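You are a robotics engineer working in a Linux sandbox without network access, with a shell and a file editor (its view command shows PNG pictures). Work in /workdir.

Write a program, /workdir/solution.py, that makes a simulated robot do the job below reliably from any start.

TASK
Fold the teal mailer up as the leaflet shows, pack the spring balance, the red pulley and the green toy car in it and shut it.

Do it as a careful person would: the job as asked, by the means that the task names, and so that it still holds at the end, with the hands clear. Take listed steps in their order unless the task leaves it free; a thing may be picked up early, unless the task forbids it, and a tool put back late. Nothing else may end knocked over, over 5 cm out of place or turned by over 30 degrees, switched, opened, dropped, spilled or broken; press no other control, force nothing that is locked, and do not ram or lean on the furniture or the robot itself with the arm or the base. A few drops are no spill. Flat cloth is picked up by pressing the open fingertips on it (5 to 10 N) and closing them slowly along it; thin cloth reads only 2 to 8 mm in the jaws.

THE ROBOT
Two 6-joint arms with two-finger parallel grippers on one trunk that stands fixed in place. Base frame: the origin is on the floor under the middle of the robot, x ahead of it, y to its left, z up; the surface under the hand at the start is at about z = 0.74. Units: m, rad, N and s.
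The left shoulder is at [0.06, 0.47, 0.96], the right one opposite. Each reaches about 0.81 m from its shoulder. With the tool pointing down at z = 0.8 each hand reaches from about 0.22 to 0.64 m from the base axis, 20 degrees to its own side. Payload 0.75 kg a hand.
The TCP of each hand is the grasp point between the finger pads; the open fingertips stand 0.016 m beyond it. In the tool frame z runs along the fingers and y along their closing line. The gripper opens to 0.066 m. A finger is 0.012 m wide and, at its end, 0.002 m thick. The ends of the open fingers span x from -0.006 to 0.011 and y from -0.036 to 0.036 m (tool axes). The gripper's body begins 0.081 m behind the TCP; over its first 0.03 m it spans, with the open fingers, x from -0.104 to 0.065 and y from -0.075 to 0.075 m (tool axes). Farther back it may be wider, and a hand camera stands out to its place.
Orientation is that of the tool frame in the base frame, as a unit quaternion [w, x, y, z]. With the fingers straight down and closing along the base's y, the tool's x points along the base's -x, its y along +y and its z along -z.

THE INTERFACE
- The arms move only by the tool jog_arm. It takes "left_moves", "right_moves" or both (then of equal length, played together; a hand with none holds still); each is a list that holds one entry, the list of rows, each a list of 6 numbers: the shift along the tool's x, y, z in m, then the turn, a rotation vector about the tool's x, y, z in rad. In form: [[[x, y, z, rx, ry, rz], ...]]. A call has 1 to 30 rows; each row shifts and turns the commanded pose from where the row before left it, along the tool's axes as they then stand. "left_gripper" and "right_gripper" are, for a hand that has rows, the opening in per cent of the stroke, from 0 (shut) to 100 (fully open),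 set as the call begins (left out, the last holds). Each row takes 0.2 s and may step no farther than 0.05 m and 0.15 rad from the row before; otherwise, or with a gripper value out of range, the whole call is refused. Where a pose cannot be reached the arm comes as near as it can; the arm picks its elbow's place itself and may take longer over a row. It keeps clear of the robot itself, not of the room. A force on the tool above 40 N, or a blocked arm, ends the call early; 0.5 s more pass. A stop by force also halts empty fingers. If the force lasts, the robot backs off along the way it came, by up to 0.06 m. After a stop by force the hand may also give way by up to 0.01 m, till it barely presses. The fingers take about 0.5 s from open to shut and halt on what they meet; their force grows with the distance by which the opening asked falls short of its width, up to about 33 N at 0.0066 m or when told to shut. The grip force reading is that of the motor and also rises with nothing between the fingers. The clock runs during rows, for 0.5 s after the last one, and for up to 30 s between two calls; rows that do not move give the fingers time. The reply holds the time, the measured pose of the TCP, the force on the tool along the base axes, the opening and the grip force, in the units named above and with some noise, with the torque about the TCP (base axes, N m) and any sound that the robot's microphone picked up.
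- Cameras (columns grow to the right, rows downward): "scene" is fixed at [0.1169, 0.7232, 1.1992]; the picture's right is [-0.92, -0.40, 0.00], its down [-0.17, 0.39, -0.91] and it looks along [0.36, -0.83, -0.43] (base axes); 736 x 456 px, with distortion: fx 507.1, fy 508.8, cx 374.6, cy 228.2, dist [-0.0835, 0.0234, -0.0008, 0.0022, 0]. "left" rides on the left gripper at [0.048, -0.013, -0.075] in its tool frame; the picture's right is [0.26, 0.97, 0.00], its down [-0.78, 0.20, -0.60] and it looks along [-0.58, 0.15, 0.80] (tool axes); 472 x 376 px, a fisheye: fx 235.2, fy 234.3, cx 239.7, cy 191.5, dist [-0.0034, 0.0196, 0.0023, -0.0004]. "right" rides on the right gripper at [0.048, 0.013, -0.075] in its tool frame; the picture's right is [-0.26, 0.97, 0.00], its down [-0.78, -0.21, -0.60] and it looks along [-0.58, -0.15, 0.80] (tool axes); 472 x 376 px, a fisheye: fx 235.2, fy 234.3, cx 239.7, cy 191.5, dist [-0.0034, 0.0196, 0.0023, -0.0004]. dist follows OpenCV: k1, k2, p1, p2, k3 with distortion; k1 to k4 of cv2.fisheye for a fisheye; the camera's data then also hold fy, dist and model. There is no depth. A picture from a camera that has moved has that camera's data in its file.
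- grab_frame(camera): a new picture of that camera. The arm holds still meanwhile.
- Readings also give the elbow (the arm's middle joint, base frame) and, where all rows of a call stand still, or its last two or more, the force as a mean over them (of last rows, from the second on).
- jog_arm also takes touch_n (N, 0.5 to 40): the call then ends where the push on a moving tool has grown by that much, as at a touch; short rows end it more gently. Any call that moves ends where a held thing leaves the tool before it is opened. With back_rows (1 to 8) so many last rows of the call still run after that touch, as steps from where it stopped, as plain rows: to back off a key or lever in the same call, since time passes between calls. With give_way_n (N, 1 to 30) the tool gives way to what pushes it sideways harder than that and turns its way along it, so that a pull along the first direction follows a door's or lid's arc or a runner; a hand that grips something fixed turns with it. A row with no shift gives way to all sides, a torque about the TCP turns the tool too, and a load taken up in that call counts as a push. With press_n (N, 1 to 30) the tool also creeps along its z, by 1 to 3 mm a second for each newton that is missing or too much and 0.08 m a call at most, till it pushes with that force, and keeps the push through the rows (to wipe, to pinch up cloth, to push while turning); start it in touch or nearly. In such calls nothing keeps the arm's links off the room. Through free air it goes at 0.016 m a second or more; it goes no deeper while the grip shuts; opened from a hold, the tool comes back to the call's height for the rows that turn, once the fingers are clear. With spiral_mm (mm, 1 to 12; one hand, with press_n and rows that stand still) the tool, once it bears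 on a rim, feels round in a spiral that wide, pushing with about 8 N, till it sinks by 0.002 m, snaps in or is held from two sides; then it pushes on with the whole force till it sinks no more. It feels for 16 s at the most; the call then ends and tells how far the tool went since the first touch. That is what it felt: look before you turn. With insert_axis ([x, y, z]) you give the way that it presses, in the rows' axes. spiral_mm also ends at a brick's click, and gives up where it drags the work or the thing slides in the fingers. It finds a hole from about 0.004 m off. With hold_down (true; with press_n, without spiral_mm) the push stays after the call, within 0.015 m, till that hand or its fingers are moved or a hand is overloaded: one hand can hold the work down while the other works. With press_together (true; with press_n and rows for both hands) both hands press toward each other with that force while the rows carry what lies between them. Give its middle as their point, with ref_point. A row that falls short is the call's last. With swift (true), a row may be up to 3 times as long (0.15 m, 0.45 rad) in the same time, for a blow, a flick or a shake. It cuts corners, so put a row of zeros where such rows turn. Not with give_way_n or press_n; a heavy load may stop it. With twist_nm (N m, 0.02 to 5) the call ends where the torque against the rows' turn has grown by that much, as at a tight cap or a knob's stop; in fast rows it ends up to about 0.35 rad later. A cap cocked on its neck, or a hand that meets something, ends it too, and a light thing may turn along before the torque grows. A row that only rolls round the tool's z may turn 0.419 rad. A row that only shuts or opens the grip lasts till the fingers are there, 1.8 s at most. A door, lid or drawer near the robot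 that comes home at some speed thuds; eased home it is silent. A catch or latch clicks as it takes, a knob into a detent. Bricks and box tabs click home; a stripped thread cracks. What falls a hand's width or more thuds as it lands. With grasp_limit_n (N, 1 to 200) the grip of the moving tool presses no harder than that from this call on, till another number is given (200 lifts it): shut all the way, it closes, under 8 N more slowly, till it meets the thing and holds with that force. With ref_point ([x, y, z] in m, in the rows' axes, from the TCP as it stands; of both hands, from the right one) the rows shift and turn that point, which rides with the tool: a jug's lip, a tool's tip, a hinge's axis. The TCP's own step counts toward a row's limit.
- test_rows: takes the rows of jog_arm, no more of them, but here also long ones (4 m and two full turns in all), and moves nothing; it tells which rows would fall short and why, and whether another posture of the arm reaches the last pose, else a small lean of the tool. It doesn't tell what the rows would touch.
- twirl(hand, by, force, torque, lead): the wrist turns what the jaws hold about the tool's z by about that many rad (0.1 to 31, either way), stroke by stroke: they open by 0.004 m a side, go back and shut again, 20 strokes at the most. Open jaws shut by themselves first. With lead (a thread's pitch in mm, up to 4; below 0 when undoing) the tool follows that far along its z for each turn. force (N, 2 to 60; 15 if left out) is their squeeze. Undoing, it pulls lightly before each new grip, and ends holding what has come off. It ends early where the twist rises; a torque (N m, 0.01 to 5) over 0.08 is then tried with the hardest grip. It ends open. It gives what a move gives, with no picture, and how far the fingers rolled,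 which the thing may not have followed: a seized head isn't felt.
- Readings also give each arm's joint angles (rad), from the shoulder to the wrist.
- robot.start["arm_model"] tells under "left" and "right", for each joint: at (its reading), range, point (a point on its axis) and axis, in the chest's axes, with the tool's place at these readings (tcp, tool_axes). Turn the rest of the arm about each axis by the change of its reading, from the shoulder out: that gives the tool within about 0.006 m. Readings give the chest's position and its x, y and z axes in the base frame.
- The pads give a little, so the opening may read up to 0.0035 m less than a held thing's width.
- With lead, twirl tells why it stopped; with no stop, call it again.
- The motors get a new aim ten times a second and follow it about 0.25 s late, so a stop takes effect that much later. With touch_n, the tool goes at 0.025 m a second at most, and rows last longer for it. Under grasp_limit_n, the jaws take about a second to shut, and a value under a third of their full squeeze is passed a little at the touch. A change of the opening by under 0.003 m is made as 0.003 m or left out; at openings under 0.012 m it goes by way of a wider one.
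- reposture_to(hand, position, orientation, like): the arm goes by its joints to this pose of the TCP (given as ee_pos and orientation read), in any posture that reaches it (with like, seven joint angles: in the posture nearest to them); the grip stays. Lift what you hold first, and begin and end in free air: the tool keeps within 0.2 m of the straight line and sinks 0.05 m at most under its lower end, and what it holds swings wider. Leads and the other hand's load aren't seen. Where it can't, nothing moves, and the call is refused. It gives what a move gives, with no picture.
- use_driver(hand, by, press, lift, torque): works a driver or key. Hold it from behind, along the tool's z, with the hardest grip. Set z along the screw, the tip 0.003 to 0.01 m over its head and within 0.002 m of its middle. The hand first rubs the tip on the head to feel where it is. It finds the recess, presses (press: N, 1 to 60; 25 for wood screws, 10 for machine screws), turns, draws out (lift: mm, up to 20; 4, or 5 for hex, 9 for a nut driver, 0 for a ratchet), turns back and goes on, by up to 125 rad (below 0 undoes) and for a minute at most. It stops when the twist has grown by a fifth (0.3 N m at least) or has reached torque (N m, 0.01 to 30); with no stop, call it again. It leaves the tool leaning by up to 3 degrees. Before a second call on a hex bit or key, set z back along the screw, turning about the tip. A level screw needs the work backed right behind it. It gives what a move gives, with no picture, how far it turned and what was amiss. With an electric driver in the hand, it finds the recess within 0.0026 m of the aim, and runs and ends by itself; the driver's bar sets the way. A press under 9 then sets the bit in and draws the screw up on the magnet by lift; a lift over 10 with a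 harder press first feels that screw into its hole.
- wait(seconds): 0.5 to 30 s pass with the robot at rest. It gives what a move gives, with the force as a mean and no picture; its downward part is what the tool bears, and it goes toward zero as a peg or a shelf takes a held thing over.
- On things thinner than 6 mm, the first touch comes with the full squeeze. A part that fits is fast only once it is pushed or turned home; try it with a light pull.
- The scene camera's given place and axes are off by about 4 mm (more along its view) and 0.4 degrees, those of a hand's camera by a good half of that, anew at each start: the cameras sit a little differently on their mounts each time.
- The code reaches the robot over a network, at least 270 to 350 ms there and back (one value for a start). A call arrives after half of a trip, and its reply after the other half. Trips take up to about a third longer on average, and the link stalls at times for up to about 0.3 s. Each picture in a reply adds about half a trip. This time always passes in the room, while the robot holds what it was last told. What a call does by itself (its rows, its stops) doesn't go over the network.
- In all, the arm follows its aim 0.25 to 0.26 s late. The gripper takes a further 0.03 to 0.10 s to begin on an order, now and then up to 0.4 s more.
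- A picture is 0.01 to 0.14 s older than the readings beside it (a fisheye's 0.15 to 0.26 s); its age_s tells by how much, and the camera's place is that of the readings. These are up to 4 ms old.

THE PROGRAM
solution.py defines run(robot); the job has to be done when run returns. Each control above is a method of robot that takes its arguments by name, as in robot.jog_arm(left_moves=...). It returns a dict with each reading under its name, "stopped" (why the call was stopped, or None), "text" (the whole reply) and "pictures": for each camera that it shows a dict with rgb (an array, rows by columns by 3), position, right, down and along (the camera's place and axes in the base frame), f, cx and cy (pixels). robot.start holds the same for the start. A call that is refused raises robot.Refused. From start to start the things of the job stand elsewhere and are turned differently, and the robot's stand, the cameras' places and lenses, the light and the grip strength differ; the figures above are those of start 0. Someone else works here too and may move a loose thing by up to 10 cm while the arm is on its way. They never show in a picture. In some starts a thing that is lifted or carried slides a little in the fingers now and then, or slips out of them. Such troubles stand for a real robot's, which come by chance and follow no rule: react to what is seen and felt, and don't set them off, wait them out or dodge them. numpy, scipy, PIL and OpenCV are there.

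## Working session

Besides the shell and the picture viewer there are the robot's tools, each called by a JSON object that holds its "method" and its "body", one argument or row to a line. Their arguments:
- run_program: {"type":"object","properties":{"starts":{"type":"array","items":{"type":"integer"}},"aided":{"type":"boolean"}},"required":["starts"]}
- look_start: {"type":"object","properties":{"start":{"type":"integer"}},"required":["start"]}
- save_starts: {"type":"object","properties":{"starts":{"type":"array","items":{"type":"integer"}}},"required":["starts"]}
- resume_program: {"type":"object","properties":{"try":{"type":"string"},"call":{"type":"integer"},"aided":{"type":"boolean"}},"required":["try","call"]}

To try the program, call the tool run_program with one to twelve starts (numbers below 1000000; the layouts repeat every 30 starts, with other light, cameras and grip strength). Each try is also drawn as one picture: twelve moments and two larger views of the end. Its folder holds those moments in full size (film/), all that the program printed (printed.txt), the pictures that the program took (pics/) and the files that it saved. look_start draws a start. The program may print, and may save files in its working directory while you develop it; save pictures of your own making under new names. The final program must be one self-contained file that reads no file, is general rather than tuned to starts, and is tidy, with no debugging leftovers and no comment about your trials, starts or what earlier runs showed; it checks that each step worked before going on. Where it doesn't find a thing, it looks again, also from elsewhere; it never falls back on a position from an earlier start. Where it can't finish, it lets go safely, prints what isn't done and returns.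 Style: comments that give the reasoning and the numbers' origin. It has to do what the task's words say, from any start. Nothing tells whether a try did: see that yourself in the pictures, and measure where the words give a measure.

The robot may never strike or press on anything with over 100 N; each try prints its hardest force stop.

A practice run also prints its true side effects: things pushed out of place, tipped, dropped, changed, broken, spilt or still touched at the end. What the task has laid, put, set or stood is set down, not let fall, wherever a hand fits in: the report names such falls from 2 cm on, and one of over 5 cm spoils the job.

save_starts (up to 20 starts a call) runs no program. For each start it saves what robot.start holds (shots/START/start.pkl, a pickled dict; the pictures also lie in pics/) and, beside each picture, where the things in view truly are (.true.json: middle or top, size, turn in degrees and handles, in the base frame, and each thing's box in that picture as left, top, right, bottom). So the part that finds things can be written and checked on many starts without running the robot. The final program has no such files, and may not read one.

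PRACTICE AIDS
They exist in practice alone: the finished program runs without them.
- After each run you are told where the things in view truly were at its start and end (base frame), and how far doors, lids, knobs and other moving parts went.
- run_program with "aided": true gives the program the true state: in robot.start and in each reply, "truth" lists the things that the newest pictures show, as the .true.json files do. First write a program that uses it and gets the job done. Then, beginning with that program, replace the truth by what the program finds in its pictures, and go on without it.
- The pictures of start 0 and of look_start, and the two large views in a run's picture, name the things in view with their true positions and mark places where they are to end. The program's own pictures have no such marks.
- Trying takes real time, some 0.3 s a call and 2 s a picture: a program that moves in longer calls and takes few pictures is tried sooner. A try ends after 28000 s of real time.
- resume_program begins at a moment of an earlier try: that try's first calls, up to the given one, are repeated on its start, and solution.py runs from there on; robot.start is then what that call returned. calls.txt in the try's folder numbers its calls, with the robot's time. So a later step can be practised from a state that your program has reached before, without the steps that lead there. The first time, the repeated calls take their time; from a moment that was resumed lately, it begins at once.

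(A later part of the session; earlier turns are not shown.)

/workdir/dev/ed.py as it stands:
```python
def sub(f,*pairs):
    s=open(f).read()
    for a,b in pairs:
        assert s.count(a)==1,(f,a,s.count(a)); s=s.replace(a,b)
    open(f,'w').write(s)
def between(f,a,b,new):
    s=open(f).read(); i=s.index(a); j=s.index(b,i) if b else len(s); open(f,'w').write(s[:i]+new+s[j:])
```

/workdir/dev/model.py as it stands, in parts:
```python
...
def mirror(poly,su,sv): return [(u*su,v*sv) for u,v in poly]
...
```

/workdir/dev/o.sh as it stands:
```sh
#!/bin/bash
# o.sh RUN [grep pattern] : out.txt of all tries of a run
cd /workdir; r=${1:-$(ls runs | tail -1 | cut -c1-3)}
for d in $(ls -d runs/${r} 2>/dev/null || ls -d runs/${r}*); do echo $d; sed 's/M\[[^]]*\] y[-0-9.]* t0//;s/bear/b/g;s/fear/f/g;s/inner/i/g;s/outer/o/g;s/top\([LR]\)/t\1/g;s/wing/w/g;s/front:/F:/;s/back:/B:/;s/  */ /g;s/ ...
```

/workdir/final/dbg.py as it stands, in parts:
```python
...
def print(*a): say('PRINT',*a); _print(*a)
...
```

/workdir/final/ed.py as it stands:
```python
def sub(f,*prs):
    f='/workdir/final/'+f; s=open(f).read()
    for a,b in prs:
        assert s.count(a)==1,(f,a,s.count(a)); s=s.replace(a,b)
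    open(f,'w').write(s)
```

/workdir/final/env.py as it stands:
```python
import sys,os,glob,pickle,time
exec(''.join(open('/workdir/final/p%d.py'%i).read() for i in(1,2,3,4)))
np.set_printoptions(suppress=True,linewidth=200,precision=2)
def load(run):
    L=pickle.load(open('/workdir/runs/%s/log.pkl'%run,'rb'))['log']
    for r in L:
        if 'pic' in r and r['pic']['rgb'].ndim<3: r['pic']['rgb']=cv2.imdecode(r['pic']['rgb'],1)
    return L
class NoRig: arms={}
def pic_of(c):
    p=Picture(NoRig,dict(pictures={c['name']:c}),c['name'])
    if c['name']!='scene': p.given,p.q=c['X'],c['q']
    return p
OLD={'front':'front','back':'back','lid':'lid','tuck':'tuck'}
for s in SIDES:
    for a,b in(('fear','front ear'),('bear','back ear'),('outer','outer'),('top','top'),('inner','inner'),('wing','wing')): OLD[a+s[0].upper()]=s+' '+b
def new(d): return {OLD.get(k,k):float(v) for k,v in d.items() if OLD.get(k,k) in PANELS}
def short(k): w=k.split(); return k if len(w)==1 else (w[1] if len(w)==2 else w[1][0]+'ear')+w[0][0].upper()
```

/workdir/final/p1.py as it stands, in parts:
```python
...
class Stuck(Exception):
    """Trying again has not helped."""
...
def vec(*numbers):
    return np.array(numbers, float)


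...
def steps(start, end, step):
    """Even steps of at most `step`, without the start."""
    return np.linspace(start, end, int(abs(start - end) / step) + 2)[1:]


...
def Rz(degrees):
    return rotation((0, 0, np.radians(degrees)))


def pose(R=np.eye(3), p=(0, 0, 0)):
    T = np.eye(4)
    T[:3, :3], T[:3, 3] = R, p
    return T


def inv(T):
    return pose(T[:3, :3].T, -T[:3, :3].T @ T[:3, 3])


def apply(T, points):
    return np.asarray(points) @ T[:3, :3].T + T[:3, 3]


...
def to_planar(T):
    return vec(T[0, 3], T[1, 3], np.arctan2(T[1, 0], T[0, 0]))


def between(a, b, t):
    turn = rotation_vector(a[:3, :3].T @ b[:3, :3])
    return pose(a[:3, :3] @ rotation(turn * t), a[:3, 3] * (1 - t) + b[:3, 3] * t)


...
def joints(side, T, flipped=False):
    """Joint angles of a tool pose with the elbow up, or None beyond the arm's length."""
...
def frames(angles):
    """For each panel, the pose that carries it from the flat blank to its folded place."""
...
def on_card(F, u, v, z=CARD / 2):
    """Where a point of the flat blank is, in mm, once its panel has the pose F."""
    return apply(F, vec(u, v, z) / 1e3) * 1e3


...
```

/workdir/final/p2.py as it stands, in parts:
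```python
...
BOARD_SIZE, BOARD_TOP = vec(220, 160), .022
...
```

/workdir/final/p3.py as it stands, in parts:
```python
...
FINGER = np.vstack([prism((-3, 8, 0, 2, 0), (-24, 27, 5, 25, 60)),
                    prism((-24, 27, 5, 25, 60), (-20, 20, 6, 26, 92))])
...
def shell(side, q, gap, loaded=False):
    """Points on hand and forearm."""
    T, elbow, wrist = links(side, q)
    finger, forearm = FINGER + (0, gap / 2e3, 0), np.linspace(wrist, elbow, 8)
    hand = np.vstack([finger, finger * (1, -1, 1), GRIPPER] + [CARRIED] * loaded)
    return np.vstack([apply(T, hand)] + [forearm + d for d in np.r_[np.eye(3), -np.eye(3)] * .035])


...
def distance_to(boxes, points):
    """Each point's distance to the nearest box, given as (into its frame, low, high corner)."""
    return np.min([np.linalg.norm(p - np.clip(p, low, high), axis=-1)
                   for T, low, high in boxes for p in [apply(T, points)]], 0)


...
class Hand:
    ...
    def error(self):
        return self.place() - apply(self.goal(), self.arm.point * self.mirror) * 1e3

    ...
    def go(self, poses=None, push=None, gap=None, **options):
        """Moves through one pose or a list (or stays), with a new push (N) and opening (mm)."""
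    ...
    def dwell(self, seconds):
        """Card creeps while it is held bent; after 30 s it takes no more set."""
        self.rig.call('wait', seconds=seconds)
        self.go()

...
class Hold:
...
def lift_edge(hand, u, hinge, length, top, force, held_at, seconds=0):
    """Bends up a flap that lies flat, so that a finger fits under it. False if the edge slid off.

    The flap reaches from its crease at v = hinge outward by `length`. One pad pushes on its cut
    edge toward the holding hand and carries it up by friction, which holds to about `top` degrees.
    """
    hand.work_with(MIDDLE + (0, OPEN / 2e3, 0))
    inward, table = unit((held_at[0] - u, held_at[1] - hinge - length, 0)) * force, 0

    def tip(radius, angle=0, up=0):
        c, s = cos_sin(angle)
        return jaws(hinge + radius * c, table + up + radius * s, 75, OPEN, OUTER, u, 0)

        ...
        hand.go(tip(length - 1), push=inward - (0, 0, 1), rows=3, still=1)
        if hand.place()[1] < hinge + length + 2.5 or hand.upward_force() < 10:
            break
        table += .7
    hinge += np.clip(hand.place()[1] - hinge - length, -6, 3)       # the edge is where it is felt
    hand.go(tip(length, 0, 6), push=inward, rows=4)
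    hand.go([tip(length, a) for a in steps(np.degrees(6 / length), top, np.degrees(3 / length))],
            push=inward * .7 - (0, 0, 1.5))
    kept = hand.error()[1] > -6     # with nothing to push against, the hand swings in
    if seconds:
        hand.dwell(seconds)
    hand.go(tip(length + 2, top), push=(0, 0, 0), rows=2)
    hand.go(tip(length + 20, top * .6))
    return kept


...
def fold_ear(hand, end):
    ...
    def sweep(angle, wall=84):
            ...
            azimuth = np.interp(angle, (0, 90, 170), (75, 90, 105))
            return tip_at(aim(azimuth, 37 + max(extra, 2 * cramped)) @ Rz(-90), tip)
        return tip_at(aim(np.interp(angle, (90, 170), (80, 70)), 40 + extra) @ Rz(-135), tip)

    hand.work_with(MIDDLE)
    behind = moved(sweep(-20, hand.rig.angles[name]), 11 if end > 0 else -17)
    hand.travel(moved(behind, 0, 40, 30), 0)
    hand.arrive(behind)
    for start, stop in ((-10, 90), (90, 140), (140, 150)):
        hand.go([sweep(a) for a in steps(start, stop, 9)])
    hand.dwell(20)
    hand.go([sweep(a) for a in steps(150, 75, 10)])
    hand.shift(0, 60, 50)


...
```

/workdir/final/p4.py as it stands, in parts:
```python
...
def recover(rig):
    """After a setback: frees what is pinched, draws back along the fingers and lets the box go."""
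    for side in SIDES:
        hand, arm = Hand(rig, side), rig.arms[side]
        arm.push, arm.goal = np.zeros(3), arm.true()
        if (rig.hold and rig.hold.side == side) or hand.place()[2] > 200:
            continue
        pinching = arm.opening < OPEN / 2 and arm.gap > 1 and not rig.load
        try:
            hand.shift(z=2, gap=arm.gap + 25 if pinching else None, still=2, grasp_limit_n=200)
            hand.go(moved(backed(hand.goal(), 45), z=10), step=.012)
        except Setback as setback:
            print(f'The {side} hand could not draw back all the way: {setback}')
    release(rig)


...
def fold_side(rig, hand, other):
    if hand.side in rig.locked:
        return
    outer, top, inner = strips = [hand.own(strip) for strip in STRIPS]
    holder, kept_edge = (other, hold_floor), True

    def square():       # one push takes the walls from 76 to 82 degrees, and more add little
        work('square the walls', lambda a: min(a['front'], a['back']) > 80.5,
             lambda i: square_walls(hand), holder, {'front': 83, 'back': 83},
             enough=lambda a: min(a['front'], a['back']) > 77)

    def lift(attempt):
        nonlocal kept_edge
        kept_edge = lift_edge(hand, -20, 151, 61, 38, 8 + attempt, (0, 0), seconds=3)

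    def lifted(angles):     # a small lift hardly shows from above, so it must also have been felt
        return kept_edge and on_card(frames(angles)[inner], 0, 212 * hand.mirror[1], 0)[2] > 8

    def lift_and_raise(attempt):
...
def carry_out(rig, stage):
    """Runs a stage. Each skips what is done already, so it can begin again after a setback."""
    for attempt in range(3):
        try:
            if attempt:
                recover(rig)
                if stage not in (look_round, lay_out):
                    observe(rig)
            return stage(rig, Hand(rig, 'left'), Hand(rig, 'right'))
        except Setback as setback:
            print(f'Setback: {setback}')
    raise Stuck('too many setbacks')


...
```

```bash
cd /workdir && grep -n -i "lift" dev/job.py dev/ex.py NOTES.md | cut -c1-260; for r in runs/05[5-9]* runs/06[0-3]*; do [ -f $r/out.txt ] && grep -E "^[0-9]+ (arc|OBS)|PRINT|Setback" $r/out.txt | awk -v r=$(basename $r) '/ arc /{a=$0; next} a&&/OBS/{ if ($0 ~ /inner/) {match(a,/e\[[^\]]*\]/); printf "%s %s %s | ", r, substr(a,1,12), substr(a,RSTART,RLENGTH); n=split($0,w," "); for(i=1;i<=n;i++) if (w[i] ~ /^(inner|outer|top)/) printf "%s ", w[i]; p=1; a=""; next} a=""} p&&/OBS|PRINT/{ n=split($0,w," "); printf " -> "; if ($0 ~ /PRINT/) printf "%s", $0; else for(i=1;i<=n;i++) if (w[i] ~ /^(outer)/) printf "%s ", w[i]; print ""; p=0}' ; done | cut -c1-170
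```

```text
dev/job.py:117:            work(g,'lift '+ear,lambda a:a[wall]>=12 or a[ear]>8,lambda i:lift_ear(L,w,8+i),holder,tries=5,**{ear:16}); take_hold(g,*holder); raise_wall(L,w)
dev/job.py:128:    def lift_and_raise(attempt):
dev/job.py:130:        work(g,'lift '+n,lambda a:height(a,n,0,212*H.s)>8,lambda i:lift_flap(H,8+i),holder,tries=5,**{n:13}); take_hold(g,*holder); raise_side2(H)
dev/job.py:131:    upright(g,H,O); work(g,'raise '+o,lambda a:a[o]>28 and a[t]+a[n]>38,lift_and_raise,holder,**{o:42,t:44,n:13})
dev/job.py:191:    g.carrying=dict(name=name,G=G,back=H.a.goal,gap=H.a.gap); H.go(over(T,25) if inside else off(T,z=25),step=.01); H.go(way[::-1],tag='lifted')
dev/ex.py:64:def lift_edge(H,u,v0,r,top=36,tilt=15,F=8,anchor=(0,-150),x=-1,dwell=0):
dev/ex.py:90:def lift_ear(H,w,F=8): lift_edge(H,78*w,85,49,F=F)
dev/ex.py:133:def lift_flap(H,F=8): lift_edge(H,-20,151,61,top=38,tilt=15,F=F,anchor=(0,0),dwell=3)
dev/ex.py:159:        if H.a.gap>.011: H.go(push=(0,0,7),rows=2,still=2,tag='lift')
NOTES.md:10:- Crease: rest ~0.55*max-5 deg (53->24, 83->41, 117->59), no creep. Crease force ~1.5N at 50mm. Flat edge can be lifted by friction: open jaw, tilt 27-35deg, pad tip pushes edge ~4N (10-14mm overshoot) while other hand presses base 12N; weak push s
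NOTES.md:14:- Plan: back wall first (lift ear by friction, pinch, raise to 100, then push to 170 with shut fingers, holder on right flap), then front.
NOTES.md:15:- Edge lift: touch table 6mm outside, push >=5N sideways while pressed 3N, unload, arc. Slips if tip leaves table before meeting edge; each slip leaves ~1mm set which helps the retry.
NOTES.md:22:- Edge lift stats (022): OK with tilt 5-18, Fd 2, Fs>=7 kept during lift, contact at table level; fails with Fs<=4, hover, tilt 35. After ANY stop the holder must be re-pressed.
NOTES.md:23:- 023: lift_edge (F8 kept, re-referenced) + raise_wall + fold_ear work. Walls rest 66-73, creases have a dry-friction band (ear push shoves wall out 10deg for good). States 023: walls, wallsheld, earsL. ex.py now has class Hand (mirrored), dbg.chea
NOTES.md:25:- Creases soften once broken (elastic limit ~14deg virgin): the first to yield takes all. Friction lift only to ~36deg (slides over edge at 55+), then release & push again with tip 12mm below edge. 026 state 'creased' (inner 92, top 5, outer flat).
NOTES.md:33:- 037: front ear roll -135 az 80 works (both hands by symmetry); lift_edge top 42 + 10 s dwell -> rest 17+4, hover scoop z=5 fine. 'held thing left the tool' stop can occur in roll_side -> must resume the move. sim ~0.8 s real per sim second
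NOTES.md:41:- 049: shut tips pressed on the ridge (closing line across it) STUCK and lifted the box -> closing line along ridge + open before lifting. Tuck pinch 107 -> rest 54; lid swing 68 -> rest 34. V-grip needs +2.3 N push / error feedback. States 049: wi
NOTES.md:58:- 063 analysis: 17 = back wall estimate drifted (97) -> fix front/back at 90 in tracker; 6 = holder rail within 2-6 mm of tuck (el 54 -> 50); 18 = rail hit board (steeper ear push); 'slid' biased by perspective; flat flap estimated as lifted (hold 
057_start13 370 arc l at e[-2.4 -8.9  2.4] | innerR:89 outerR:90 topR:90 059_start18 458 arc r at e[-2.6  2.  -0.1] | innerR innerR:15/-99  -> outerR outerR:48/48 
059_start5 382 arc r at e[-3.8  2.2  0.5] | innerR innerR:4/-99 059_start5 403 arc r at e[-4.8  5.2  0.5] | innerR innerR:4/-99 059_start5 424 arc r at e[-4.   4.8 -0.6] 
059_start7 505 arc l at e[ 0.   0.8 -2.2] | innerL innerL:17/-99  -> outerL outerL:39/40 
059_start9 307 arc r at e[1.6 0.8 1.7] | innerR innerR:31/-99  -> outerR outerR:44/43 
060_start14 283 arc r at e[-9.7  7.6  2.5] | innerR innerR:-1/-99 060_start14 301 arc r at e[-0.1 -0.5  1. ] | innerR innerR:11/-99  -> outerR outerR:43/43 
060_start14 431 arc l at e[-1.2 -0.3  0.9] | innerL innerL:15/-99  -> outerL outerL:42/43 
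060_start18 303 arc r at e[-0.  -1.4 -2.7] | innerR innerR:15/-99  -> outerR outerR:46/45 
060_start21 299 arc r at e[ 0.9 -0.7  0.9] | innerR innerR:11/-99  -> outerR outerR:43/44 
060_start21 388 arc l at e[-0.9 -7.4 -1. ] | innerL innerL:12/-99  -> outerL outerL:43/43 
060_start26 294 arc r at e[-3.8  8.7  1.1] | innerR innerR:1/-99 060_start26 312 arc r at e[ 0.9 -1.  -0.2] | innerR innerR:11/-99  -> outerR outerR:42/43 
060_start26 404 arc l at e[ 0.5  1.2 -0.3] | innerL innerL:12/-99  -> outerL outerL:42/43 
060_start5 324 arc r at e[-1.9 -0.6 -0. ] | innerR innerR:10/-99  -> outerR outerR:44/45 
060_start7 318 arc r at e[0.2 1.5 2.4] | innerR innerR:15/-99  -> outerR outerR:44/45 
060_start7 410 arc l at e[-1.5  1.2 -0.5] | innerL innerL:12/-99  -> outerL outerL:41/41 
060_start8 334 arc r at e[-0.1 -0.5  0.8] | innerR innerR:13/-99  -> outerR outerR:45/45 
060_start8 464 arc l at e[-0.3 -0.7  1.4] | innerL innerL:16/-99  -> outerL outerL:40/42 
060_start9 277 arc r at e[ 0.3 -3.5 -3.3] | innerR innerR:24/-99  -> outerR outerR:46/45 
060_start9 408 arc l at e[-0.3  0.7  0.1] | innerL innerL:14/-99  -> outerL outerL:41/42 
062_start5 480 arc l at e[-1.7 -8.7  1.9] | innerL innerL:15/-99  -> outerL outerL:41/43 
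063_start1 304 arc r at e[ 1.  -1.6 -0.5] | innerR innerR:9/-99  -> outerR outerR:42/44 
063_start1 398 arc l at e[ 0.3 -0.2  1.7] | innerL innerL:15/-99  -> outerL outerL:38/40 
063_start10 274 arc r at e[0.9 1.  1.9] | innerR innerR:13/-99  -> outerR outerR:44/44 
063_start10 381 arc l at e[ 0.6 -0.5  0.8] | innerL innerL:13/-99  -> outerL outerL:41/41 
063_start11 295 arc r at e[ 0.2 -0.2  0.4] | innerR innerR:9/-99  -> outerR outerR:44/46 
063_start11 389 arc l at e[-2.4 -8.3  1.4] | innerL innerL:15/-99  -> outerL outerL:42/43 
063_start12 275 arc r at e[0.  0.4 1.2] | innerR innerR:10/-99  -> outerR outerR:43/43 
063_start12 369 arc l at e[-2.1 -6.6  0.3] | innerL innerL:1/-99 063_start12 387 arc l at e[ 1.2  1.7 -1. ] | innerL innerL:11/-99  -> outerL outerL:42/42 
063_start15 326 arc r at e[ 1.4 -1.7 -0.5] | innerR innerR:12/-99  -> outerR outerR:44/44 
063_start15 461 arc l at e[-0.6  0.8 -0.1] | innerL innerL:16/-99  -> outerL outerL:41/42 
063_start16 305 arc r at e[ 1.2 -1.8 -0.3] | innerR innerR:12/-99  -> outerR outerR:45/46 
063_start16 398 arc l at e[-0.3 -0.4  0.9] | innerL innerL:13/-99  -> outerL outerL:39/40 
063_start17 312 arc r at e[-7.1  9.3  3.4] | innerR innerR:13/-99  -> outerR outerR:-1/-0 
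063_start17 395 arc r at e[-0.5  2.4  3.3] | innerR innerR:46/-99  -> outerR outerR:45/46 
063_start17 536 arc l at e[-0.   0.7  0.4] | innerL innerL:14/-99  -> outerL outerL:41/42 
063_start19 325 arc r at e[1.2 0.2 0.7] | innerR innerR:12/-99  -> outerR outerR:46/46 
063_start19 440 arc l at e[ 0.8  0.9 -0.4] | innerL innerL:10/-99  -> outerL outerL:43/42 
063_start20 301 arc r at e[-0.5  0.7  1.1] | innerR innerR:9/-99  -> outerR outerR:44/44 
063_start20 436 arc l at e[ 0.   0.7 -0.7] | innerL innerL:12/-99  -> outerL outerL:42/42 
063_start3 274 arc r at e[0.3 0.6 0.8] | innerR innerR:11/-99  -> outerR outerR:44/45 
063_start3 369 arc l at e[-0.3 -4.2  1.5] | innerL innerL:16/-99  -> outerL outerL:41/41 
063_start6 301 arc r at e[ 0.7 -1.3 -1.1] | innerR innerR:10/-99  -> outerR outerR:45/45 
063_start6 437 arc l at e[ 0.9  1.8 -1.3] | innerL innerL:11/-99  -> outerL outerL:41/40 
```

```bash
cd /workdir && W=150 dev/o.sh 068_start48 'OBS|PRINT|BENCH|Error|!' | head -42; awk '$1>=286 && $1<=304' runs/068_start44/out.txt | cut -c1-130
```

```text
runs/068_start48
18 BENCH [345. 210. -3.] board [394.4 -143.7 55.7]
112 OBS take_hold<work t190 seen 0.99 moved 1 4 -0.0
128 OBS work<lift_and_raise t218 seen 0.99 moved 0 -1 0.1 bL:14/-99
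148 OBS work<fold_walls t294 seen 0.97 moved -2 0 0.5 B:83/82 bL:-6/-99
166 OBS work<lift_and_raise t323 seen 0.98 moved -0 -0 0.1 fL:12/-99
191 OBS work<fold_walls t405 seen 0.99 moved 6 0 -2.0 F:84/-99 fL:-7/-7
203 OBS take_hold<work t426 seen 0.97 moved 2 2 0.1
217 OBS work<fold_ears t475 seen 0.95 moved 0 -0 0.1 F:79/78 fL:88/86
238 OBS work<fold_ears t540 seen 0.98 moved -1 -1 -0.2 B:75/-99 bL:88/86
249 OBS take_hold<work t559 seen 0.93 moved 1 -1 -0.1
264 OBS work<fold_ears t609 seen 0.94 moved -0 1 0.0 B:75/75 bR:90/88
280 OBS work<fold_ears t664 seen 0.94 moved -0 1 -0.1 F:79/78 fR:86/84
284 PRINT Setback (square the walls): something is in the way
296 OBS work<square t696 seen 0.98 moved -1 0 0.2 F:79/-99 B:75/-99
296 PRINT Once more: square the walls
324 OBS recentre<work t741 seen 0.98 moved 6 1 -1.9
336 OBS take_hold<work t761 seen 0.94 moved 2 0 -0.2
354 OBS work<square t800 seen 0.96 moved -0 -0 0.0 F:85/84 B:83/83
380 OBS work<lift_and_raise t841 seen 0.96 moved 1 3 0.2 iR:-1/-99
380 PRINT Once more: lift the right flap
399 OBS work<lift_and_raise t874 seen 0.98 moved 0 3 0.0 iR:15/-99
421 OBS work<fold_side t920 seen 0.97 moved -0 -0 0.1 oR:45/45 tR:35/-99 iR:18/-99
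421 BENCH [345. 114.3 0. ] board [394.4 -143.7 55.7]
433 OBS recentre<work t946 seen 0.98 moved 6 2 3.0
446 OBS take_hold<work t967 seen 0.94 moved 1 0 -0.1
463 OBS work<square t1005 seen 0.96 moved -0 -0 -0.3 F:85/84 B:83/83
474 ! stopped in row 1 (right hand): the held thing left the tool; the commanded pose is now the measured one
480 ! heard: click, click
507 OBS work<fold_side t1083 seen 0.99 moved -1 -1 -0.4 F:89/-99 B:89/-99 fR:90/89 bR:90/89 oR:89/90 tR:70/91 iR:88/89
521 OBS take_hold<work t1107 seen 0.97 moved 1 1 0.2 ERR 1.2 -1.9 0.4
539 OBS work<lift_and_raise t1138 seen 0.96 moved 0 -3 -0.4 ERR 0.9 -2.0 0.5 iL:18/-99
561 OBS work<fold_side t1181 seen 0.95 moved -0 0 -0.0 oL:40/42 tL:47/-99 iL:17/-99
561 BENCH [345. 114.3 0. ] board [394.4 -143.7 55.7]
575 ! heard: click, click
600 OBS work<fold_side t1248 seen 0.98 moved -0 2 0.8 F:90/-99 B:89/89 fL:90/90 bL:90/90 oL:88/90 tL:77/90 iL:87/90
607 OBS take_hold<work t1263 seen 0.96 moved -0 -7 0.5 ERR 1.1 -3.4 0.2
620 OBS work<fold_flaps t1291 seen 0.97 moved 1 -0 -0.3 ERR 0.7 -3.0 0.4 tuck:52/54
633 OBS work<fold_flaps t1325 seen 0.97 moved 1 -0 -0.4 ERR 1.2 -3.4 0.3 wL:44/46
656 OBS work<fold_flaps t1397 seen 0.98 moved 0 6 -0.3 wL:94/93
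663 OBS take_hold<work t1412 seen 0.97 moved -1 5 -0.2
676 OBS work<fold_flaps t1443 seen 0.96 moved -0 -0 0.4 wR:44/45
286 touch<press_on l at[-15.4  14.2   4.2] e[ 0.6 -0.8  1.7] F[-3  2  7] g0.0/26 
287 bear<press_on l at[-15.5  14.7   4. ] e[-0.1  0.5 -0.2] F[ 4 -3 18] g0.0/26 
289 OBS take_hold<work t628 seen 0.94 moved 1 -0 -0.0
290 travel<fold_ear r at[  91.2 -156.7   60. ] e[ 0.9 -0.3  0.1] F[1 1 2] g0.0/26 
291 arrive<fold_ear r at[  85.1 -116.6   28.8] e[-5.1 -0.1 -1.1] F[-4 -5  2] g0.0/25 
292 settle<arrive r at[  89.3 -116.6   28.6] e[-1.  -0.2 -1.3] F[-5 -4  3] g0.0/26 
293 settle<arrive r at[  90.8 -116.9   28.3] e[ 0.5 -0.4 -1.6] F[-4 -5  2] g0.0/25 
294 fold_ear<work r at[ 31.3 -97.   25.9] e[10.9 -5.  -0.3] F[-1 -6  3] g0.0/26 
295 fold_ear<work r at[ 67.  -80.2  18.7] e[ 40.  -18.2   1.3] F[  1 -14   6] g0.0/26 
296 fold_ear<work r at[ 66.5 -77.   13.5] e[ 35.1 -19.7  -3.4] F[  1 -12   4] g0.0/26 
298 dwell<fold_ear r at[ 67.3 -76.2  12.7] e[ 35.9 -18.9  -4.2] F[ 6  1 -7] g0.0/26 
299 fold_ear<work r at[  24.5 -102.    27.5] e[ 0.7 -0.9 -1.3] F[ 4  4 -4] g0.0/26 
300 fold_ear<work r at[  24.5 -160.8   77.2] e[ 0.8  0.2 -1.6] F[ 4  4 -4] g0.0/25 
301 travel<to_lookout r at[  16.5 -140.2  233.3] e[ 1.5 -0.2  3.3] F[ 1  0 -4] g0.0/26 
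302 to_lookout<observe r at[  15.2 -139.4  232.7] e[0.2 0.6 2.7] F[4 8 0] g66.0/0 
304 OBS work<fold_ears t675 seen 0.94 moved 3 7 5.0 back:81/82 bearR:51/49
304 PRINT Once more: fold the right back ear in
```

```bash
cd /workdir && W=150 dev/o.sh 068_start44 'OBS|PRINT|BENCH|Error|!' | head -22; python3 - <<'EOF'
exec(open('/workdir/final/env.py').read())
for run,a,b in(('068_start44',289,318),('068_start48',249,262),('068_start48',280,288)):
  L=load(run); print(run)
  for r in L:
    if 'arms' in r and a<=r['n']<=b:
        A=r['arms']['right']; qg=joints('right',A['goal']); P=shell('right',joints('right',A['true']),0); Mi=inv(r['M'])
        print(r['n'],r['tag'][:14],'q',A['q'],'dq',joints('right',A['true'])-qg,'minz %.0f'%((P[2*len(FINGER):,2].min()-.74)*1e3),apply(Mi,P[2*len(FINGER):][P[2*len(FINGER):,2].argmin()])*1e3)
EOF
awk '$1>=280 && $1<=290' runs/068_start48/out.txt | cut -c1-130
```

```text
runs/068_start44
18 BENCH [345. 150.3 0. ] board [470.8 -215.9 65.6]
83 OBS take_hold<work t131 seen 0.99 moved 1 3 0.2
99 OBS work<lift_and_raise t158 seen 0.99 moved 1 -1 -0.5 bL:2/-99
99 PRINT Once more: lift the left back ear
114 OBS work<lift_and_raise t184 seen 0.99 moved -0 -1 -0.0 bL:27/-99
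134 OBS work<fold_walls t259 seen 0.98 moved -1 0 0.3 B:83/83 bL:-2/-0
149 OBS work<lift_and_raise t283 seen 0.98 moved 0 -1 0.3 fL:17/-99
174 OBS work<fold_walls t363 seen 0.99 moved 4 1 -1.1 F:84/-99 fL:-7/-6
188 OBS take_hold<work t385 seen 0.98 moved 1 2 0.1
203 OBS work<fold_ears t432 seen 0.95 moved 21 -14 -14.0 F:84/84 fL:20/18
203 PRINT Once more: fold the left front ear in
232 OBS recentre<work t482 seen 0.99 moved 14 1 -6.0
246 OBS take_hold<work t504 seen 0.97 moved 2 3 -0.0
260 OBS work<fold_ears t550 seen 0.97 moved -0 -1 0.2 F:78/78 fL:92/90
280 OBS work<fold_ears t612 seen 0.98 moved -1 -0 -0.2 B:78/-99 bL:88/86
289 OBS take_hold<work t628 seen 0.94 moved 1 -0 -0.0
304 OBS work<fold_ears t675 seen 0.94 moved 3 7 5.0 B:81/82 bR:51/49
304 PRINT Once more: fold the right back ear in
318 OBS work<fold_ears t721 seen 0.96 moved -0 0 0.1 B:75/75 bR:91/88
333 OBS work<fold_ears t772 seen 0.96 moved -0 -0 0.1 F:80/79 fR:81/80
351 OBS work<square t808 seen 0.94 moved 0 0 -0.1 F:85/84 B:84/83
068_start44
290 travel<fold_ea q [ 0.67  0.81  1.39  1.04  0.82 -0.23] dq [ 0.   -0.    0.   -0.   -0.01 -0.  ] minz 67 [ 103.14 -276.81   67.44]
291 arrive<fold_ea q [ 0.73  0.95  1.22  1.03  0.8  -0.15] dq [ 0.01 -0.01  0.02  0.01 -0.   -0.  ] minz 36 [ 139.68 -225.25   35.91]
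292 settle<arrive q [ 0.72  0.96  1.2   1.02  0.8  -0.15] dq [ 0. -0.  0.  0. -0. -0.] minz 36 [ 143.57 -225.42   35.88]
293 settle<arrive q [ 0.72  0.96  1.2   1.02  0.8  -0.15] dq [-0.  0.  0.  0. -0. -0.] minz 36 [ 144.92 -225.74   35.63]
294 fold_ear<work q [ 0.88  0.83  1.58  1.74  0.47 -0.6 ] dq [-0.02  0.    0.    0.01  0.   -0.  ] minz 20 [  53.2  -216.68   20.09]
295 fold_ear<work q [ 0.91  0.88  1.48  1.95  0.3  -0.61] dq [-0.07 -0.   -0.   -0.   -0.    0.03] minz 13 [  61.24 -201.7    12.6 ]
296 fold_ear<work q [ 0.92  0.9   1.47  1.98  0.27 -0.64] dq [-0.06  0.    0.01 -0.   -0.    0.  ] minz 9 [  17.09 -187.26    9.34]
298 dwell<fold_ear q [ 0.92  0.9   1.46  1.99  0.26 -0.65] dq [-0.06  0.    0.    0.01 -0.01 -0.01] minz 8 [  17.33 -186.27    8.45]
299 fold_ear<work q [ 0.87  0.82  1.58  1.66  0.52 -0.57] dq [-0.  0. -0. -0.  0.  0.] minz 22 [  54.05 -220.02   22.29]
300 fold_ear<work q [ 0.79  0.6   1.83  1.62  0.57 -0.6 ] dq [ 0.    0.   -0.   -0.01 -0.    0.  ] minz 72 [  10.23 -280.81   72.42]
301 travel<to_look q [ 0.96  0.51  1.12  0.17  1.18 -0.56] dq [-0.    0.   -0.01 -0.    0.01  0.01] minz 294 [  -9.34 -231.96  294.38]
302 to_lookout<obs q [ 0.97  0.51  1.12  0.17  1.18 -0.56] dq [ 0.    0.   -0.01 -0.    0.01  0.01] minz 293 [  39.79 -231.64  293.44]
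305 travel<fold_ea q [ 0.65  0.91  1.18  0.95  0.95 -0.16] dq [-0.01  0.    0.    0.    0.   -0.  ] minz 66 [ 144.01 -267.89   65.94]
306 arrive<fold_ea q [ 0.72  1.06  0.98  0.92  0.94 -0.07] dq [ 0.   -0.01  0.01  0.   -0.   -0.  ] minz 39 [ 141.51 -224.79   38.97]
307 settle<arrive q [ 0.72  1.07  0.96  0.91  0.94 -0.06] dq [ 0.    0.   -0.   -0.01 -0.    0.01] minz 38 [ 100.59 -236.26   38.33]
308 fold_ear<work q [ 0.87  0.88  1.45  1.52  0.54 -0.45] dq [-0.  0. -0.  0. -0. -0.] minz 21 [   3.91 -211.31   21.47]
309 fold_ear<work q [ 0.95  0.93  1.38  1.65  0.37 -0.4 ] dq [ 0. -0.  0.  0. -0.  0.] minz 12 [  30.71 -183.18   12.25]
310 fold_ear<work q [ 0.95  0.94  1.35  1.64  0.34 -0.36] dq [ 0.    0.   -0.   -0.01 -0.    0.02] minz 11 [  31.08 -178.27   11.33]
312 dwell<fold_ear q [ 0.96  0.94  1.35  1.65  0.33 -0.38] dq [ 0.  0. -0. -0. -0. -0.] minz 12 [ -11.43 -169.08   12.06]
313 fold_ear<work q [ 0.84  0.87  1.45  1.46  0.59 -0.43] dq [ 0.   -0.   -0.   -0.   -0.01  0.01] minz 25 [   9.01 -220.27   24.53]
314 fold_ear<work q [ 0.75  0.66  1.7   1.46  0.65 -0.5 ] dq [ 0.   -0.    0.    0.02 -0.   -0.01] minz 74 [  10.06 -279.93   73.55]
315 travel<to_look q [ 0.94  0.59  0.98  0.21  1.26 -0.67] dq [-0.    0.   -0.01 -0.    0.01  0.  ] minz 294 [  -9.18 -231.81  293.89]
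316 to_lookout<obs q [ 0.94  0.59  0.99  0.2   1.26 -0.67] dq [-0.   -0.   -0.01 -0.    0.01  0.  ] minz 294 [  -9.56 -232.58  294.09]
068_start48
250 travel<fold_ea q [ 0.72  0.92  1.14  1.    0.85 -0.02] dq [-0.   -0.   -0.   -0.    0.   -0.01] minz 74 [ 107.95 -277.15   73.97]
251 arrive<fold_ea q [0.77 1.09 0.88 0.95 0.88 0.1 ] dq [-0.   -0.01  0.    0.01  0.01 -0.01] minz 47 [ 106.35 -236.42   47.17]
252 settle<arrive q [0.77 1.1  0.88 0.95 0.87 0.1 ] dq [-0.   -0.   -0.    0.01 -0.   -0.01] minz 47 [ 108.1  -235.04   46.54]
253 settle<arrive q [0.77 1.1  0.9  0.95 0.87 0.1 ] dq [ 0.   -0.    0.02  0.01 -0.   -0.01] minz 40 [ 145.82 -227.21   39.6 ]
254 fold_ear<work q [ 0.95  0.93  1.29  1.39  0.41 -0.08] dq [-0.    0.01 -0.01  0.01 -0.   -0.  ] minz 31 [  47.   -209.79   31.13]
255 fold_ear<work q [1.02 1.03 1.15 1.22 0.26 0.23] dq [ 0.    0.01 -0.01  0.03  0.01 -0.02] minz 14 [  28.88 -179.75   14.3 ]
256 fold_ear<work q [1.03 1.05 1.11 1.11 0.24 0.36] dq [ 0.    0.01 -0.01  0.03  0.01 -0.03] minz 13 [  29.74 -175.65   13.19]
258 dwell<fold_ear q [1.03 1.04 1.12 1.1  0.24 0.37] dq [ 0.01  0.   -0.01  0.02  0.   -0.02] minz 16 [  28.94 -176.32   15.73]
259 fold_ear<work q [ 0.92  0.92  1.31  1.37  0.47 -0.13] dq [-0.    0.   -0.01 -0.    0.   -0.01] minz 36 [  12.3  -219.66   35.52]
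260 fold_ear<work q [ 0.86  0.67  1.6   1.46  0.52 -0.27] dq [-0.    0.01 -0.01  0.01  0.01 -0.01] minz 87 [  12.58 -278.35   86.72]
261 travel<to_look q [ 1.    0.76  0.71  0.19  1.36 -0.46] dq [-0.    0.    0.   -0.   -0.01 -0.01] minz 288 [  -8.51 -231.99  288.35]
262 to_lookout<obs q [ 1.    0.75  0.69  0.19  1.38 -0.45] dq [-0.   -0.01 -0.01 -0.    0.01  0.01] minz 298 [  -9.89 -232.83  297.75]
068_start48
281 travel<square_ q [ 1.32  1.08  0.57 -0.19  1.17  1.56] dq [-0.    0.   -0.01  0.   -0.01  0.01] minz 143 [-139.23 -156.57  143.21]
282 arrive<square_ q [ 1.32  1.11  0.66 -0.21  1.08  1.59] dq [-0.   -0.01  0.03 -0.   -0.02  0.01] minz 99 [-139.8  -162.63   99.26]
283 settle<arrive q [ 1.32  1.12  0.63 -0.21  1.1   1.58] dq [-0.    0.    0.01 -0.01 -0.    0.01] minz 101 [-138.78 -161.36  101.17]
284 settle<arrive q [ 1.32  1.11  0.61 -0.21  1.11  1.57] dq [-0.   -0.01 -0.01 -0.    0.01 -0.  ] minz 114 [-138.02 -157.69  113.61]
285 recover<work q [ 1.32  1.1   0.6  -0.21  1.12  1.57] dq [ 0.   -0.   -0.01 -0.    0.01  0.  ] minz 121 [-138.   -156.38  121.37]
286 recover<work q [ 1.34  0.93  0.77 -0.21  1.13  1.59] dq [ 0.   -0.02  0.02 -0.   -0.01  0.01] minz 170 [-149.73 -174.13  169.5 ]
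287 release<recove q [ 1.34  0.93  0.77 -0.21  1.13  1.59] dq [ 0.   -0.02  0.02 -0.   -0.    0.01] minz 170 [-149.92 -174.44  169.72]
288 release<recove q [ 1.34  0.93  0.77 -0.21  1.13  1.59] dq [ 0.   -0.02  0.02 -0.   -0.    0.01] minz 170 [-149.91 -174.54  170.02]
280 OBS work<fold_ears t664 seen 0.94 moved -0 1 -0.1 front:79/78 fearR:86/84
280 == state fold_ears
281 travel<square_walls r at[-97.7 -57.   88.7] e[0.3 5.  3.7] F[ 0 -3  2] g0.0/22 
282 arrive<square_walls r at[-98.  -64.6  42.2] e[ 0.  -2.6 -5.8] F[0 2 2] g0.0/22 
283 settle<arrive r at[-96.9 -63.5  43.9] e[ 1.1 -1.5 -4.1] F[ -1 -11   1] g0.0/22 
284 settle<arrive r at[-96.6 -58.4  58.5] e[ 1.4  3.6 10.5] F[ 2 13 -1] g0.0/22 
284 PRINT Setback (square the walls): something is in the way
285 recover<work r at[-96.1 -56.9  67. ] e[0.5 1.5 6.5] F[ 1  2 -2] g0.0/22 
286 recover<work r at[-107.7  -74.9  114.6] e[-0.1 -2.4  2.8] F[ 2 12 -2] g0.0/22 
287 release<recover l at[-16.3  15.    2.7] e[-0.3  0.2  0.2] F[0 1 7] g0.0/24 
288 release<recover l at[-15.8  14.1  11. ] e[ 0.2 -0.7  1.5] F[ 4 -1 -4] g0.0/24 
289 release<recover l at[-27.1  61.4  90.5] e[-1.8 -2.4  1.1] F[ 4 -1 -2] g0.0/24 
290 travel<to_lookout l at[ 13.7 134.4 234.6] e[-1.3  0.4  2.1] F[ 0  0 -3] g0.0/24 
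```

```bash
cd /workdir && python3 - <<'EOF'
exec(open('/workdir/final/env.py').read())
def clear(P,board):
    box=[(inv(board),-vec(*BOARD_SIZE/2e3,.022),vec(*BOARD_SIZE/2e3,0))]
    d=distance_to(box,P); return d.min()*1e3,apply(inv(board),P[d.argmin()])*1e3
for run,a,b,bd in(('068_start44',289,313,(470.8,-215.9,65.6)),('068_start48',249,259,(394.4,-143.7,55.7))):
  L=load(run); print(run); board=pose(Rz(bd[2]),(bd[0]/1e3,bd[1]/1e3,.762)); last=None
  for r in L:
    if 'arms' in r and a<=r['n']<=b and 'ear' in r['tag']:
        A=r['arms']['right']
        mid=[clear(shell('right',joints('right',between(last,A['goal'],t)),0),board)[0] for t in np.linspace(0,1,7)] if last is not None else []
        print(r['n'],r['tag'][:14],to_planar(r['M'])*(1e3,1e3,57.3),*clear(shell('right',joints('right',A['true']),0),board),np.array(mid)); last=A['goal']
EOF
ls runs/068_start44/film runs/068_start44/pics | head -40; sed -n 290,300p runs/068_start44/calls.txt | cut -c1-200
```

```text
068_start44
290 travel<fold_ea [361.32 152.5   -6.11] 45.43573327955508 [59.83 67.08 45.44] []
291 arrive<fold_ea [361.32 152.5   -6.11] 14.129368473139504 [104.32  72.81  14.13] [45.07 40.07 35.07 30.07 25.07 20.07 15.07]
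294 fold_ear<work [361.32 152.5   -6.11] 48.96493969013103 [ 78.3  126.25  16.07] [15.07 12.4  10.98 14.7  28.34 42.74 57.96]
295 fold_ear<work [361.32 152.5   -6.11] 49.11746259337467 [ 94.08 128.36   8.6 ] [57.96 61.47 62.32 62.78 63.38 63.6  63.54]
296 fold_ear<work [361.32 152.5   -6.11] 51.84271075712736 [ 96.74 131.54   5.63] [63.54 63.64 63.75 63.86 63.96 64.08 64.19]
298 dwell<fold_ear [361.32 152.5   -6.11] 51.98847156022641 [ 97.51 131.77   4.81] [64.19 64.19 64.19 64.19 64.19 64.19 64.19]
299 fold_ear<work [361.32 152.5   -6.11] 46.75109305189764 [ 75.97 122.99  18.38] [64.19 64.32 63.55 62.7  58.43 53.05 48.06]
300 fold_ear<work [361.32 152.5   -6.11] 60.26295914769461 [ 42.48 112.9   50.49] [48.06 48.8  49.57 50.5  52.92 56.66 61.47]
305 travel<fold_ea [364.7  158.93  -1.14] 43.94094202604626 [108.27  13.39  43.94] [61.47 53.38 49.88 49.   48.13 47.28 46.49]
306 arrive<fold_ea [364.7  158.93  -1.14] 19.53093605440439 [119.66  67.27  16.98] [46.49 41.49 36.49 31.49 26.49 21.82 19.24]
308 fold_ear<work [364.7  158.93  -1.14] 38.93762938612401 [ 99.97 114.66  17.74] [19.24 15.25 17.24 20.73 18.91 28.03 41.  ]
309 fold_ear<work [364.7  158.93  -1.14] 66.20767781472172 [118.11 145.18   8.32] [41.   44.45 48.14 52.03 56.1  60.46 65.1 ]
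310 fold_ear<work [364.7  158.93  -1.14] 69.05198789284957 [122.63 147.48   7.44] [65.1  65.52 65.96 66.4  66.85 67.31 67.78]
312 dwell<fold_ear [364.7  158.93  -1.14] 69.06992869188252 [123.46 147.24   8.3 ] [67.78 67.78 67.78 67.78 67.78 67.78 67.78]
313 fold_ear<work [364.7  158.93  -1.14] 33.450118100718086 [ 96.12 106.24  20.74] [67.78 60.42 53.59 47.38 41.66 36.5  32.1 ]
068_start48
250 travel<fold_ea [357.34 214.27  -6.31] 51.96651152791753 [80.78  6.94 51.97] []
251 arrive<fold_ea [357.34 214.27  -6.31] 25.877618223475494 [116.    27.47  25.17] [51.38 46.38 41.38 36.38 31.38 26.38 22.11]
254 fold_ear<work [357.34 214.27  -6.31] 15.464253489302695 [111.65  92.37   9.13] [22.11 19.63 17.85 16.1  14.71 13.76 16.82]
255 fold_ear<work [357.34 214.27  -6.31] 36.35971510340858 [107.57 114.65  11.01] [16.82 18.92 21.9  23.88 26.82 30.25 33.36]
256 fold_ear<work [357.34 214.27  -6.31] 37.91078850215626 [111.36 116.56   9.93] [33.36 33.7  34.05 34.4  34.75 35.11 35.47]
258 dwell<fold_ear [357.34 214.27  -6.31] 39.07131388485691 [110.4  117.02  12.49] [35.47 35.47 35.47 35.47 35.47 35.47 35.47]
259 fold_ear<work [357.34 214.27  -6.31] 14.007839652012818 [109.34  80.69  13.99] [35.47 30.19 24.59 20.37 16.21 12.86 13.69]
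runs/068_start44/film:
00_0s.png
01_47s.png
02_94s.png
03_140s.png
04_207s.png
05_362s.png
06_456s.png
07_551s.png
08_664s.png
09_761s.png
10_869s.png
11_970s.png

runs/068_start44/pics:
000_left.json
000_left.png
000_right.json
000_right.png
000_scene.json
000_scene.png
005_left.json
005_left.png
007_left.json
007_left.png
010_left.json
010_left.png
013_right.json
013_right.png
016_right.json
016_right.png
018_right.json
018_right.png
022_right.json
022_right.png
026_left.json
026_left.png
029_left.json
029_left.png
031_left.json
290 633.1 s jog_arm
291 634.3 s jog_arm
292 635.4 s jog_arm
293 636.4 s jog_arm
294 639.6 s jog_arm
295 641.6 s jog_arm
296 642.9 s jog_arm
297 663.7 s wait
298 664.7 s jog_arm
299 667.1 s jog_arm
300 668.6 s jog_arm
```

```bash
cd /workdir && for r in runs/068*; do grep -E "^[0-9]+ (fold_ear<work|OBS work<fold_ears)" $r/out.txt | awk -v r=$(basename $r) '/OBS/{n=split($0,w," "); printf "%s %s | %s %s %s %s %s\n", r, line, w[8],w[9],w[10],w[11],w[12]; line=""; k=0; next} {k++; if (k<=3){match($0,/ e\[[^\]]*\]/); s=substr($0,RSTART+3,RLENGTH-4); split(s,e," "); line=line sprintf("%s %3.0f %3.0f;",(k==1?$3:""),e[1],e[2])}}'; done | cut -c5-
```

```text
start22 l  -0   0;   1   0;  -0   0; | -1 -0 -0.2 front:79/78 fearL:90/88
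start22 l   1   1;  -2   0;  -1  -1; | -0 0 -0.1 back:76/-99 bearL:91/88
start22 r   6  -2;  -1  -0;  -2   0; | -0 1 0.0 back:76/76 bearR:90/87
start22 r   2  -3;   5  -4;   6  -4; | -0 1 -0.1 front:80/79 fearR:84/83
start24 l  -0   2;   1   1;   1   2; | 0 -1 0.1 front:79/78 fearL:88/86
start24 l   1   3;  -2   2;  -1   2; | -0 1 -0.2 back:75/-99 bearL:89/87
start24 r   3  -4;  -1  -3;  -1  -2; | -0 1 0.0 back:77/76 bearR:89/88
start24 r   1  -3;   4  -3;   5  -3; | -0 0 0.0 front:80/79 fearR:86/85
start25 l   0   2;  -1   3;   2   3; | -1 -1 -0.0 front:80/79 fearL:87/86
start25 l   3   2;  -3   3;  -4   5; | 0 0 -0.2 back:76/-99 bearL:85/84
start25 r   2  -4;  -0  -2;  -2  -1; | -1 1 -0.0 back:76/76 bearR:89/87
start25 r   2  -3;   5  -4;   6  -5; | 0 1 -0.0 front:81/80 fearR:85/83
start27 l   0   2;   3   3;   3   2; | -0 -2 -0.1 front:78/78 fearL:87/84
start27 l  -0   3;  -1   3;  -1   3; | -1 -0 -0.3 back:76/-99 bearL:88/86
start27 r   4  -4;  -2  -2;  -2  -1; | -0 1 -0.1 back:76/76 bearR:89/88
start27 r   1  -3;   4  -2;   5  -3; | -0 1 0.0 front:80/79 fearR:82/81
start28 l  -1   2;   2  -0;   4   0; | 1 -2 -1.1 front:79/78 fearL:88/86
start28 l   1   3;  -1   1;   0   1; | -0 0 -0.0 back:75/-99 bearL:92/91
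start28 r   3  -2;  -3   2;  -2   2; | 0 0 0.0 back:74/75 bearR:89/87
start28 r   1  -1;   2  -3;   2  -2; | 0 0 -0.1 front:80/78 fearR:84/83
start29 l  -2   2;   2   1;   2   2; | 10 -5 -6.6 front:73/72 fearL:103/100
start29 l   2   2;  -1   1;  -2   0; | -1 -0 -0.2 back:75/-99 bearL:88/87
start29 r   2  -3;  -2   0;  -3  -1; | -1 0 -0.0 back:76/76 bearR:91/88
start29 r  -0  -2;   4  -3;   4  -3; | -0 1 -0.1 front:80/79 fearR:85/84
start38 l  -0   2;   1   4;   0   2; | 1 -1 -0.6 front:78/76 fearL:90/88
start38 l  -1   2;  -2   1;  -3   1; | -0 1 -0.0 back:77/-99 bearL:85/84
start38 r  10  -6;  26 -18;   1  -1; | 2 5 3.7 back:74/74 bearR:81/80
start38 r   4  -2;   4  -4;   5  -3; | -0 -0 -0.0 front:80/79 fearR:84/83
start44 l  -0   4;   8  19;  13  24; | 21 -14 -14.0 front:84/84 fearL:20/18
start44 l   1   2;   2   2;  -0   2; | -0 -1 0.2 front:78/78 fearL:92/90
start44 l   0   2;  -1   1;  -2   1; | -1 -0 -0.2 back:78/-99 bearL:88/86
start44 r  11  -5;  40 -18;  35 -20; | 3 7 5.0 back:81/82 bearR:51/49
start44 r   4  -0;  -1   0;  -1   1; | -0 0 0.1 back:75/75 bearR:91/88
start44 r   2  -2;   6  -3;   7  -3; | -0 -0 0.1 front:80/79 fearR:81/80
start48 l  -1   2;  -0   2;   2   1; | 0 -0 0.1 front:79/78 fearL:88/86
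start48 l   2   4;   0   2;  -1   1; | -1 -1 -0.2 back:75/-99 bearL:88/86
start48 r   2   2;  -4   4;  -3   4; | -0 1 0.0 back:75/75 bearR:90/88
start48 r  -2   0;   4  -1;   4  -1; | -0 1 -0.1 front:79/78 fearR:86/84
```

```bash
cd /workdir && python3 - <<'EOF'
exec(open('/workdir/final/ed.py').read())
sub('p3.py',
('''    """Bends up a flap that lies flat, so that a finger fits under it. False if the edge slid off.
''','''    """Bends up a flap that lies flat, so that a finger fits under it.
'''),
('''    kept = hand.error()[1] > -6     # with nothing to push against, the hand swings in
''',''),
('''    hand.go(tip(length + 20, top * .6))
    return kept
''','''    hand.go(tip(length + 20, top * .6))
'''),
('''    for start, stop in ((-10, 90), (90, 140), (140, 150)):
        hand.go([sweep(a) for a in steps(start, stop, 9)])
    hand.dwell(20)
    hand.go([sweep(a) for a in steps(150, 75, 10)])
''','''    # Unless the ear's push is met, the soft arm gives way and the tip slides toward the crease.
    for start, stop, force in ((-10, 90, 1.5), (90, 140, 1), (140, 150, .5)):
        hand.go([sweep(a) for a in steps(start, stop, 9)], push=(0, -force, 0))
    hand.dwell(20)
    hand.go([sweep(a) for a in steps(150, 75, 10)], push=(0, 0, 0))
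'''))
sub('p4.py',
('''    holder, kept_edge = (other, hold_floor), True
''','''    holder = (other, hold_floor)
'''),
('''    def lift(attempt):
        nonlocal kept_edge
        kept_edge = lift_edge(hand, -20, 151, 61, 38, 8 + attempt, (0, 0), seconds=3)

    def lifted(angles):     # a small lift hardly shows from above, so it must also have been felt
        return kept_edge and on_card(frames(angles)[inner], 0, 212 * hand.mirror[1], 0)[2] > 8
''','''    def lift(attempt):
        lift_edge(hand, -20, 151, 61, 38, 8 + attempt, (0, 0), seconds=3)

    def lifted(angles):     # a fingertip needs 8 mm under the flap's edge
        return on_card(frames(angles)[inner], 0, 212 * hand.mirror[1], 0)[2] > 8
'''),
('''    """Runs a stage. Each skips what is done already, so it can begin again after a setback."""
    for attempt in range(3):
''','''    """Runs a stage. Each skips what is done already, so it can begin afresh when it has failed."""
    for attempt in range(3):
'''),
('''        except Setback as setback:
            print(f'Setback: {setback}')
    raise Stuck('too many setbacks')
''','''        except (Setback, Stuck) as trouble:
            if attempt == 2:
                raise
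            print(f'Beginning afresh: {trouble}')
'''))
EOF
python3 final/lint.py | grep -v 'unused local'; sed -n '/^def fold_side/,/^def fold_right_wall/p' final/p4.py
```

```text
unused globals {'run', 'name'}
stored never read set()
def fold_side(rig, hand, other):
    if hand.side in rig.locked:
        return
    outer, top, inner = strips = [hand.own(strip) for strip in STRIPS]
    holder = (other, hold_floor)

    def square():       # one push takes the walls from 76 to 82 degrees, and more add little
        work('square the walls', lambda a: min(a['front'], a['back']) > 80.5,
             lambda i: square_walls(hand), holder, {'front': 83, 'back': 83},
             enough=lambda a: min(a['front'], a['back']) > 77)

    def lift(attempt):
        lift_edge(hand, -20, 151, 61, 38, 8 + attempt, (0, 0), seconds=3)

    def lifted(angles):     # a fingertip needs 8 mm under the flap's edge
        return on_card(frames(angles)[inner], 0, 212 * hand.mirror[1], 0)[2] > 8

    def lift_and_raise(attempt):
        if attempt and rig.angles[outer] < 8:
            rig.angles.update(dict.fromkeys(strips, 0.))
        for name in strips:
            rig.known.pop(name, None)
        work(f'lift the {hand.side} flap', lifted, lift, holder, {inner: 13}, tries=5)
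        take_hold(*holder)
        raise_side(hand)

    def roll(attempt):
        square()
        take_hold(*holder)
        if rig.angles[outer] < 82:
            roll_side(hand)
        press_ridge(hand, (10, 16, 22) if rig.clicks > clicks or not attempt else (16, 22, 27))

    square()
    work(f'raise the {hand.side} wall', lambda a: a[outer] > 28 and a[top] + a[inner] > 38,
         lift_and_raise, holder, {outer: 42, top: 44, inner: 13}, tries=4)
    choose_bench(rig, ROOM_RAISED)      # with the right flap up, less room is needed
    clicks = rig.clicks
    square_parts = dict.fromkeys(strips + [hand.own('front ear'), hand.own('back ear')], 90.)
    work(f'roll the {hand.side} wall', lambda a: a[outer] > 82 and rig.clicks > clicks, roll,
         holder, {**square_parts, 'front': 88, 'back': 88}, {outer: 52, top: 48, inner: 60},
         tries=4, last=True)
    rig.locked.append(hand.side)
    rig.known.update(square_parts)
    if len(rig.locked) == 2:
        rig.known.update(front=90., back=90.)
    rig.angles.update(rig.known)


def fold_right_wall(rig, left, right):
```

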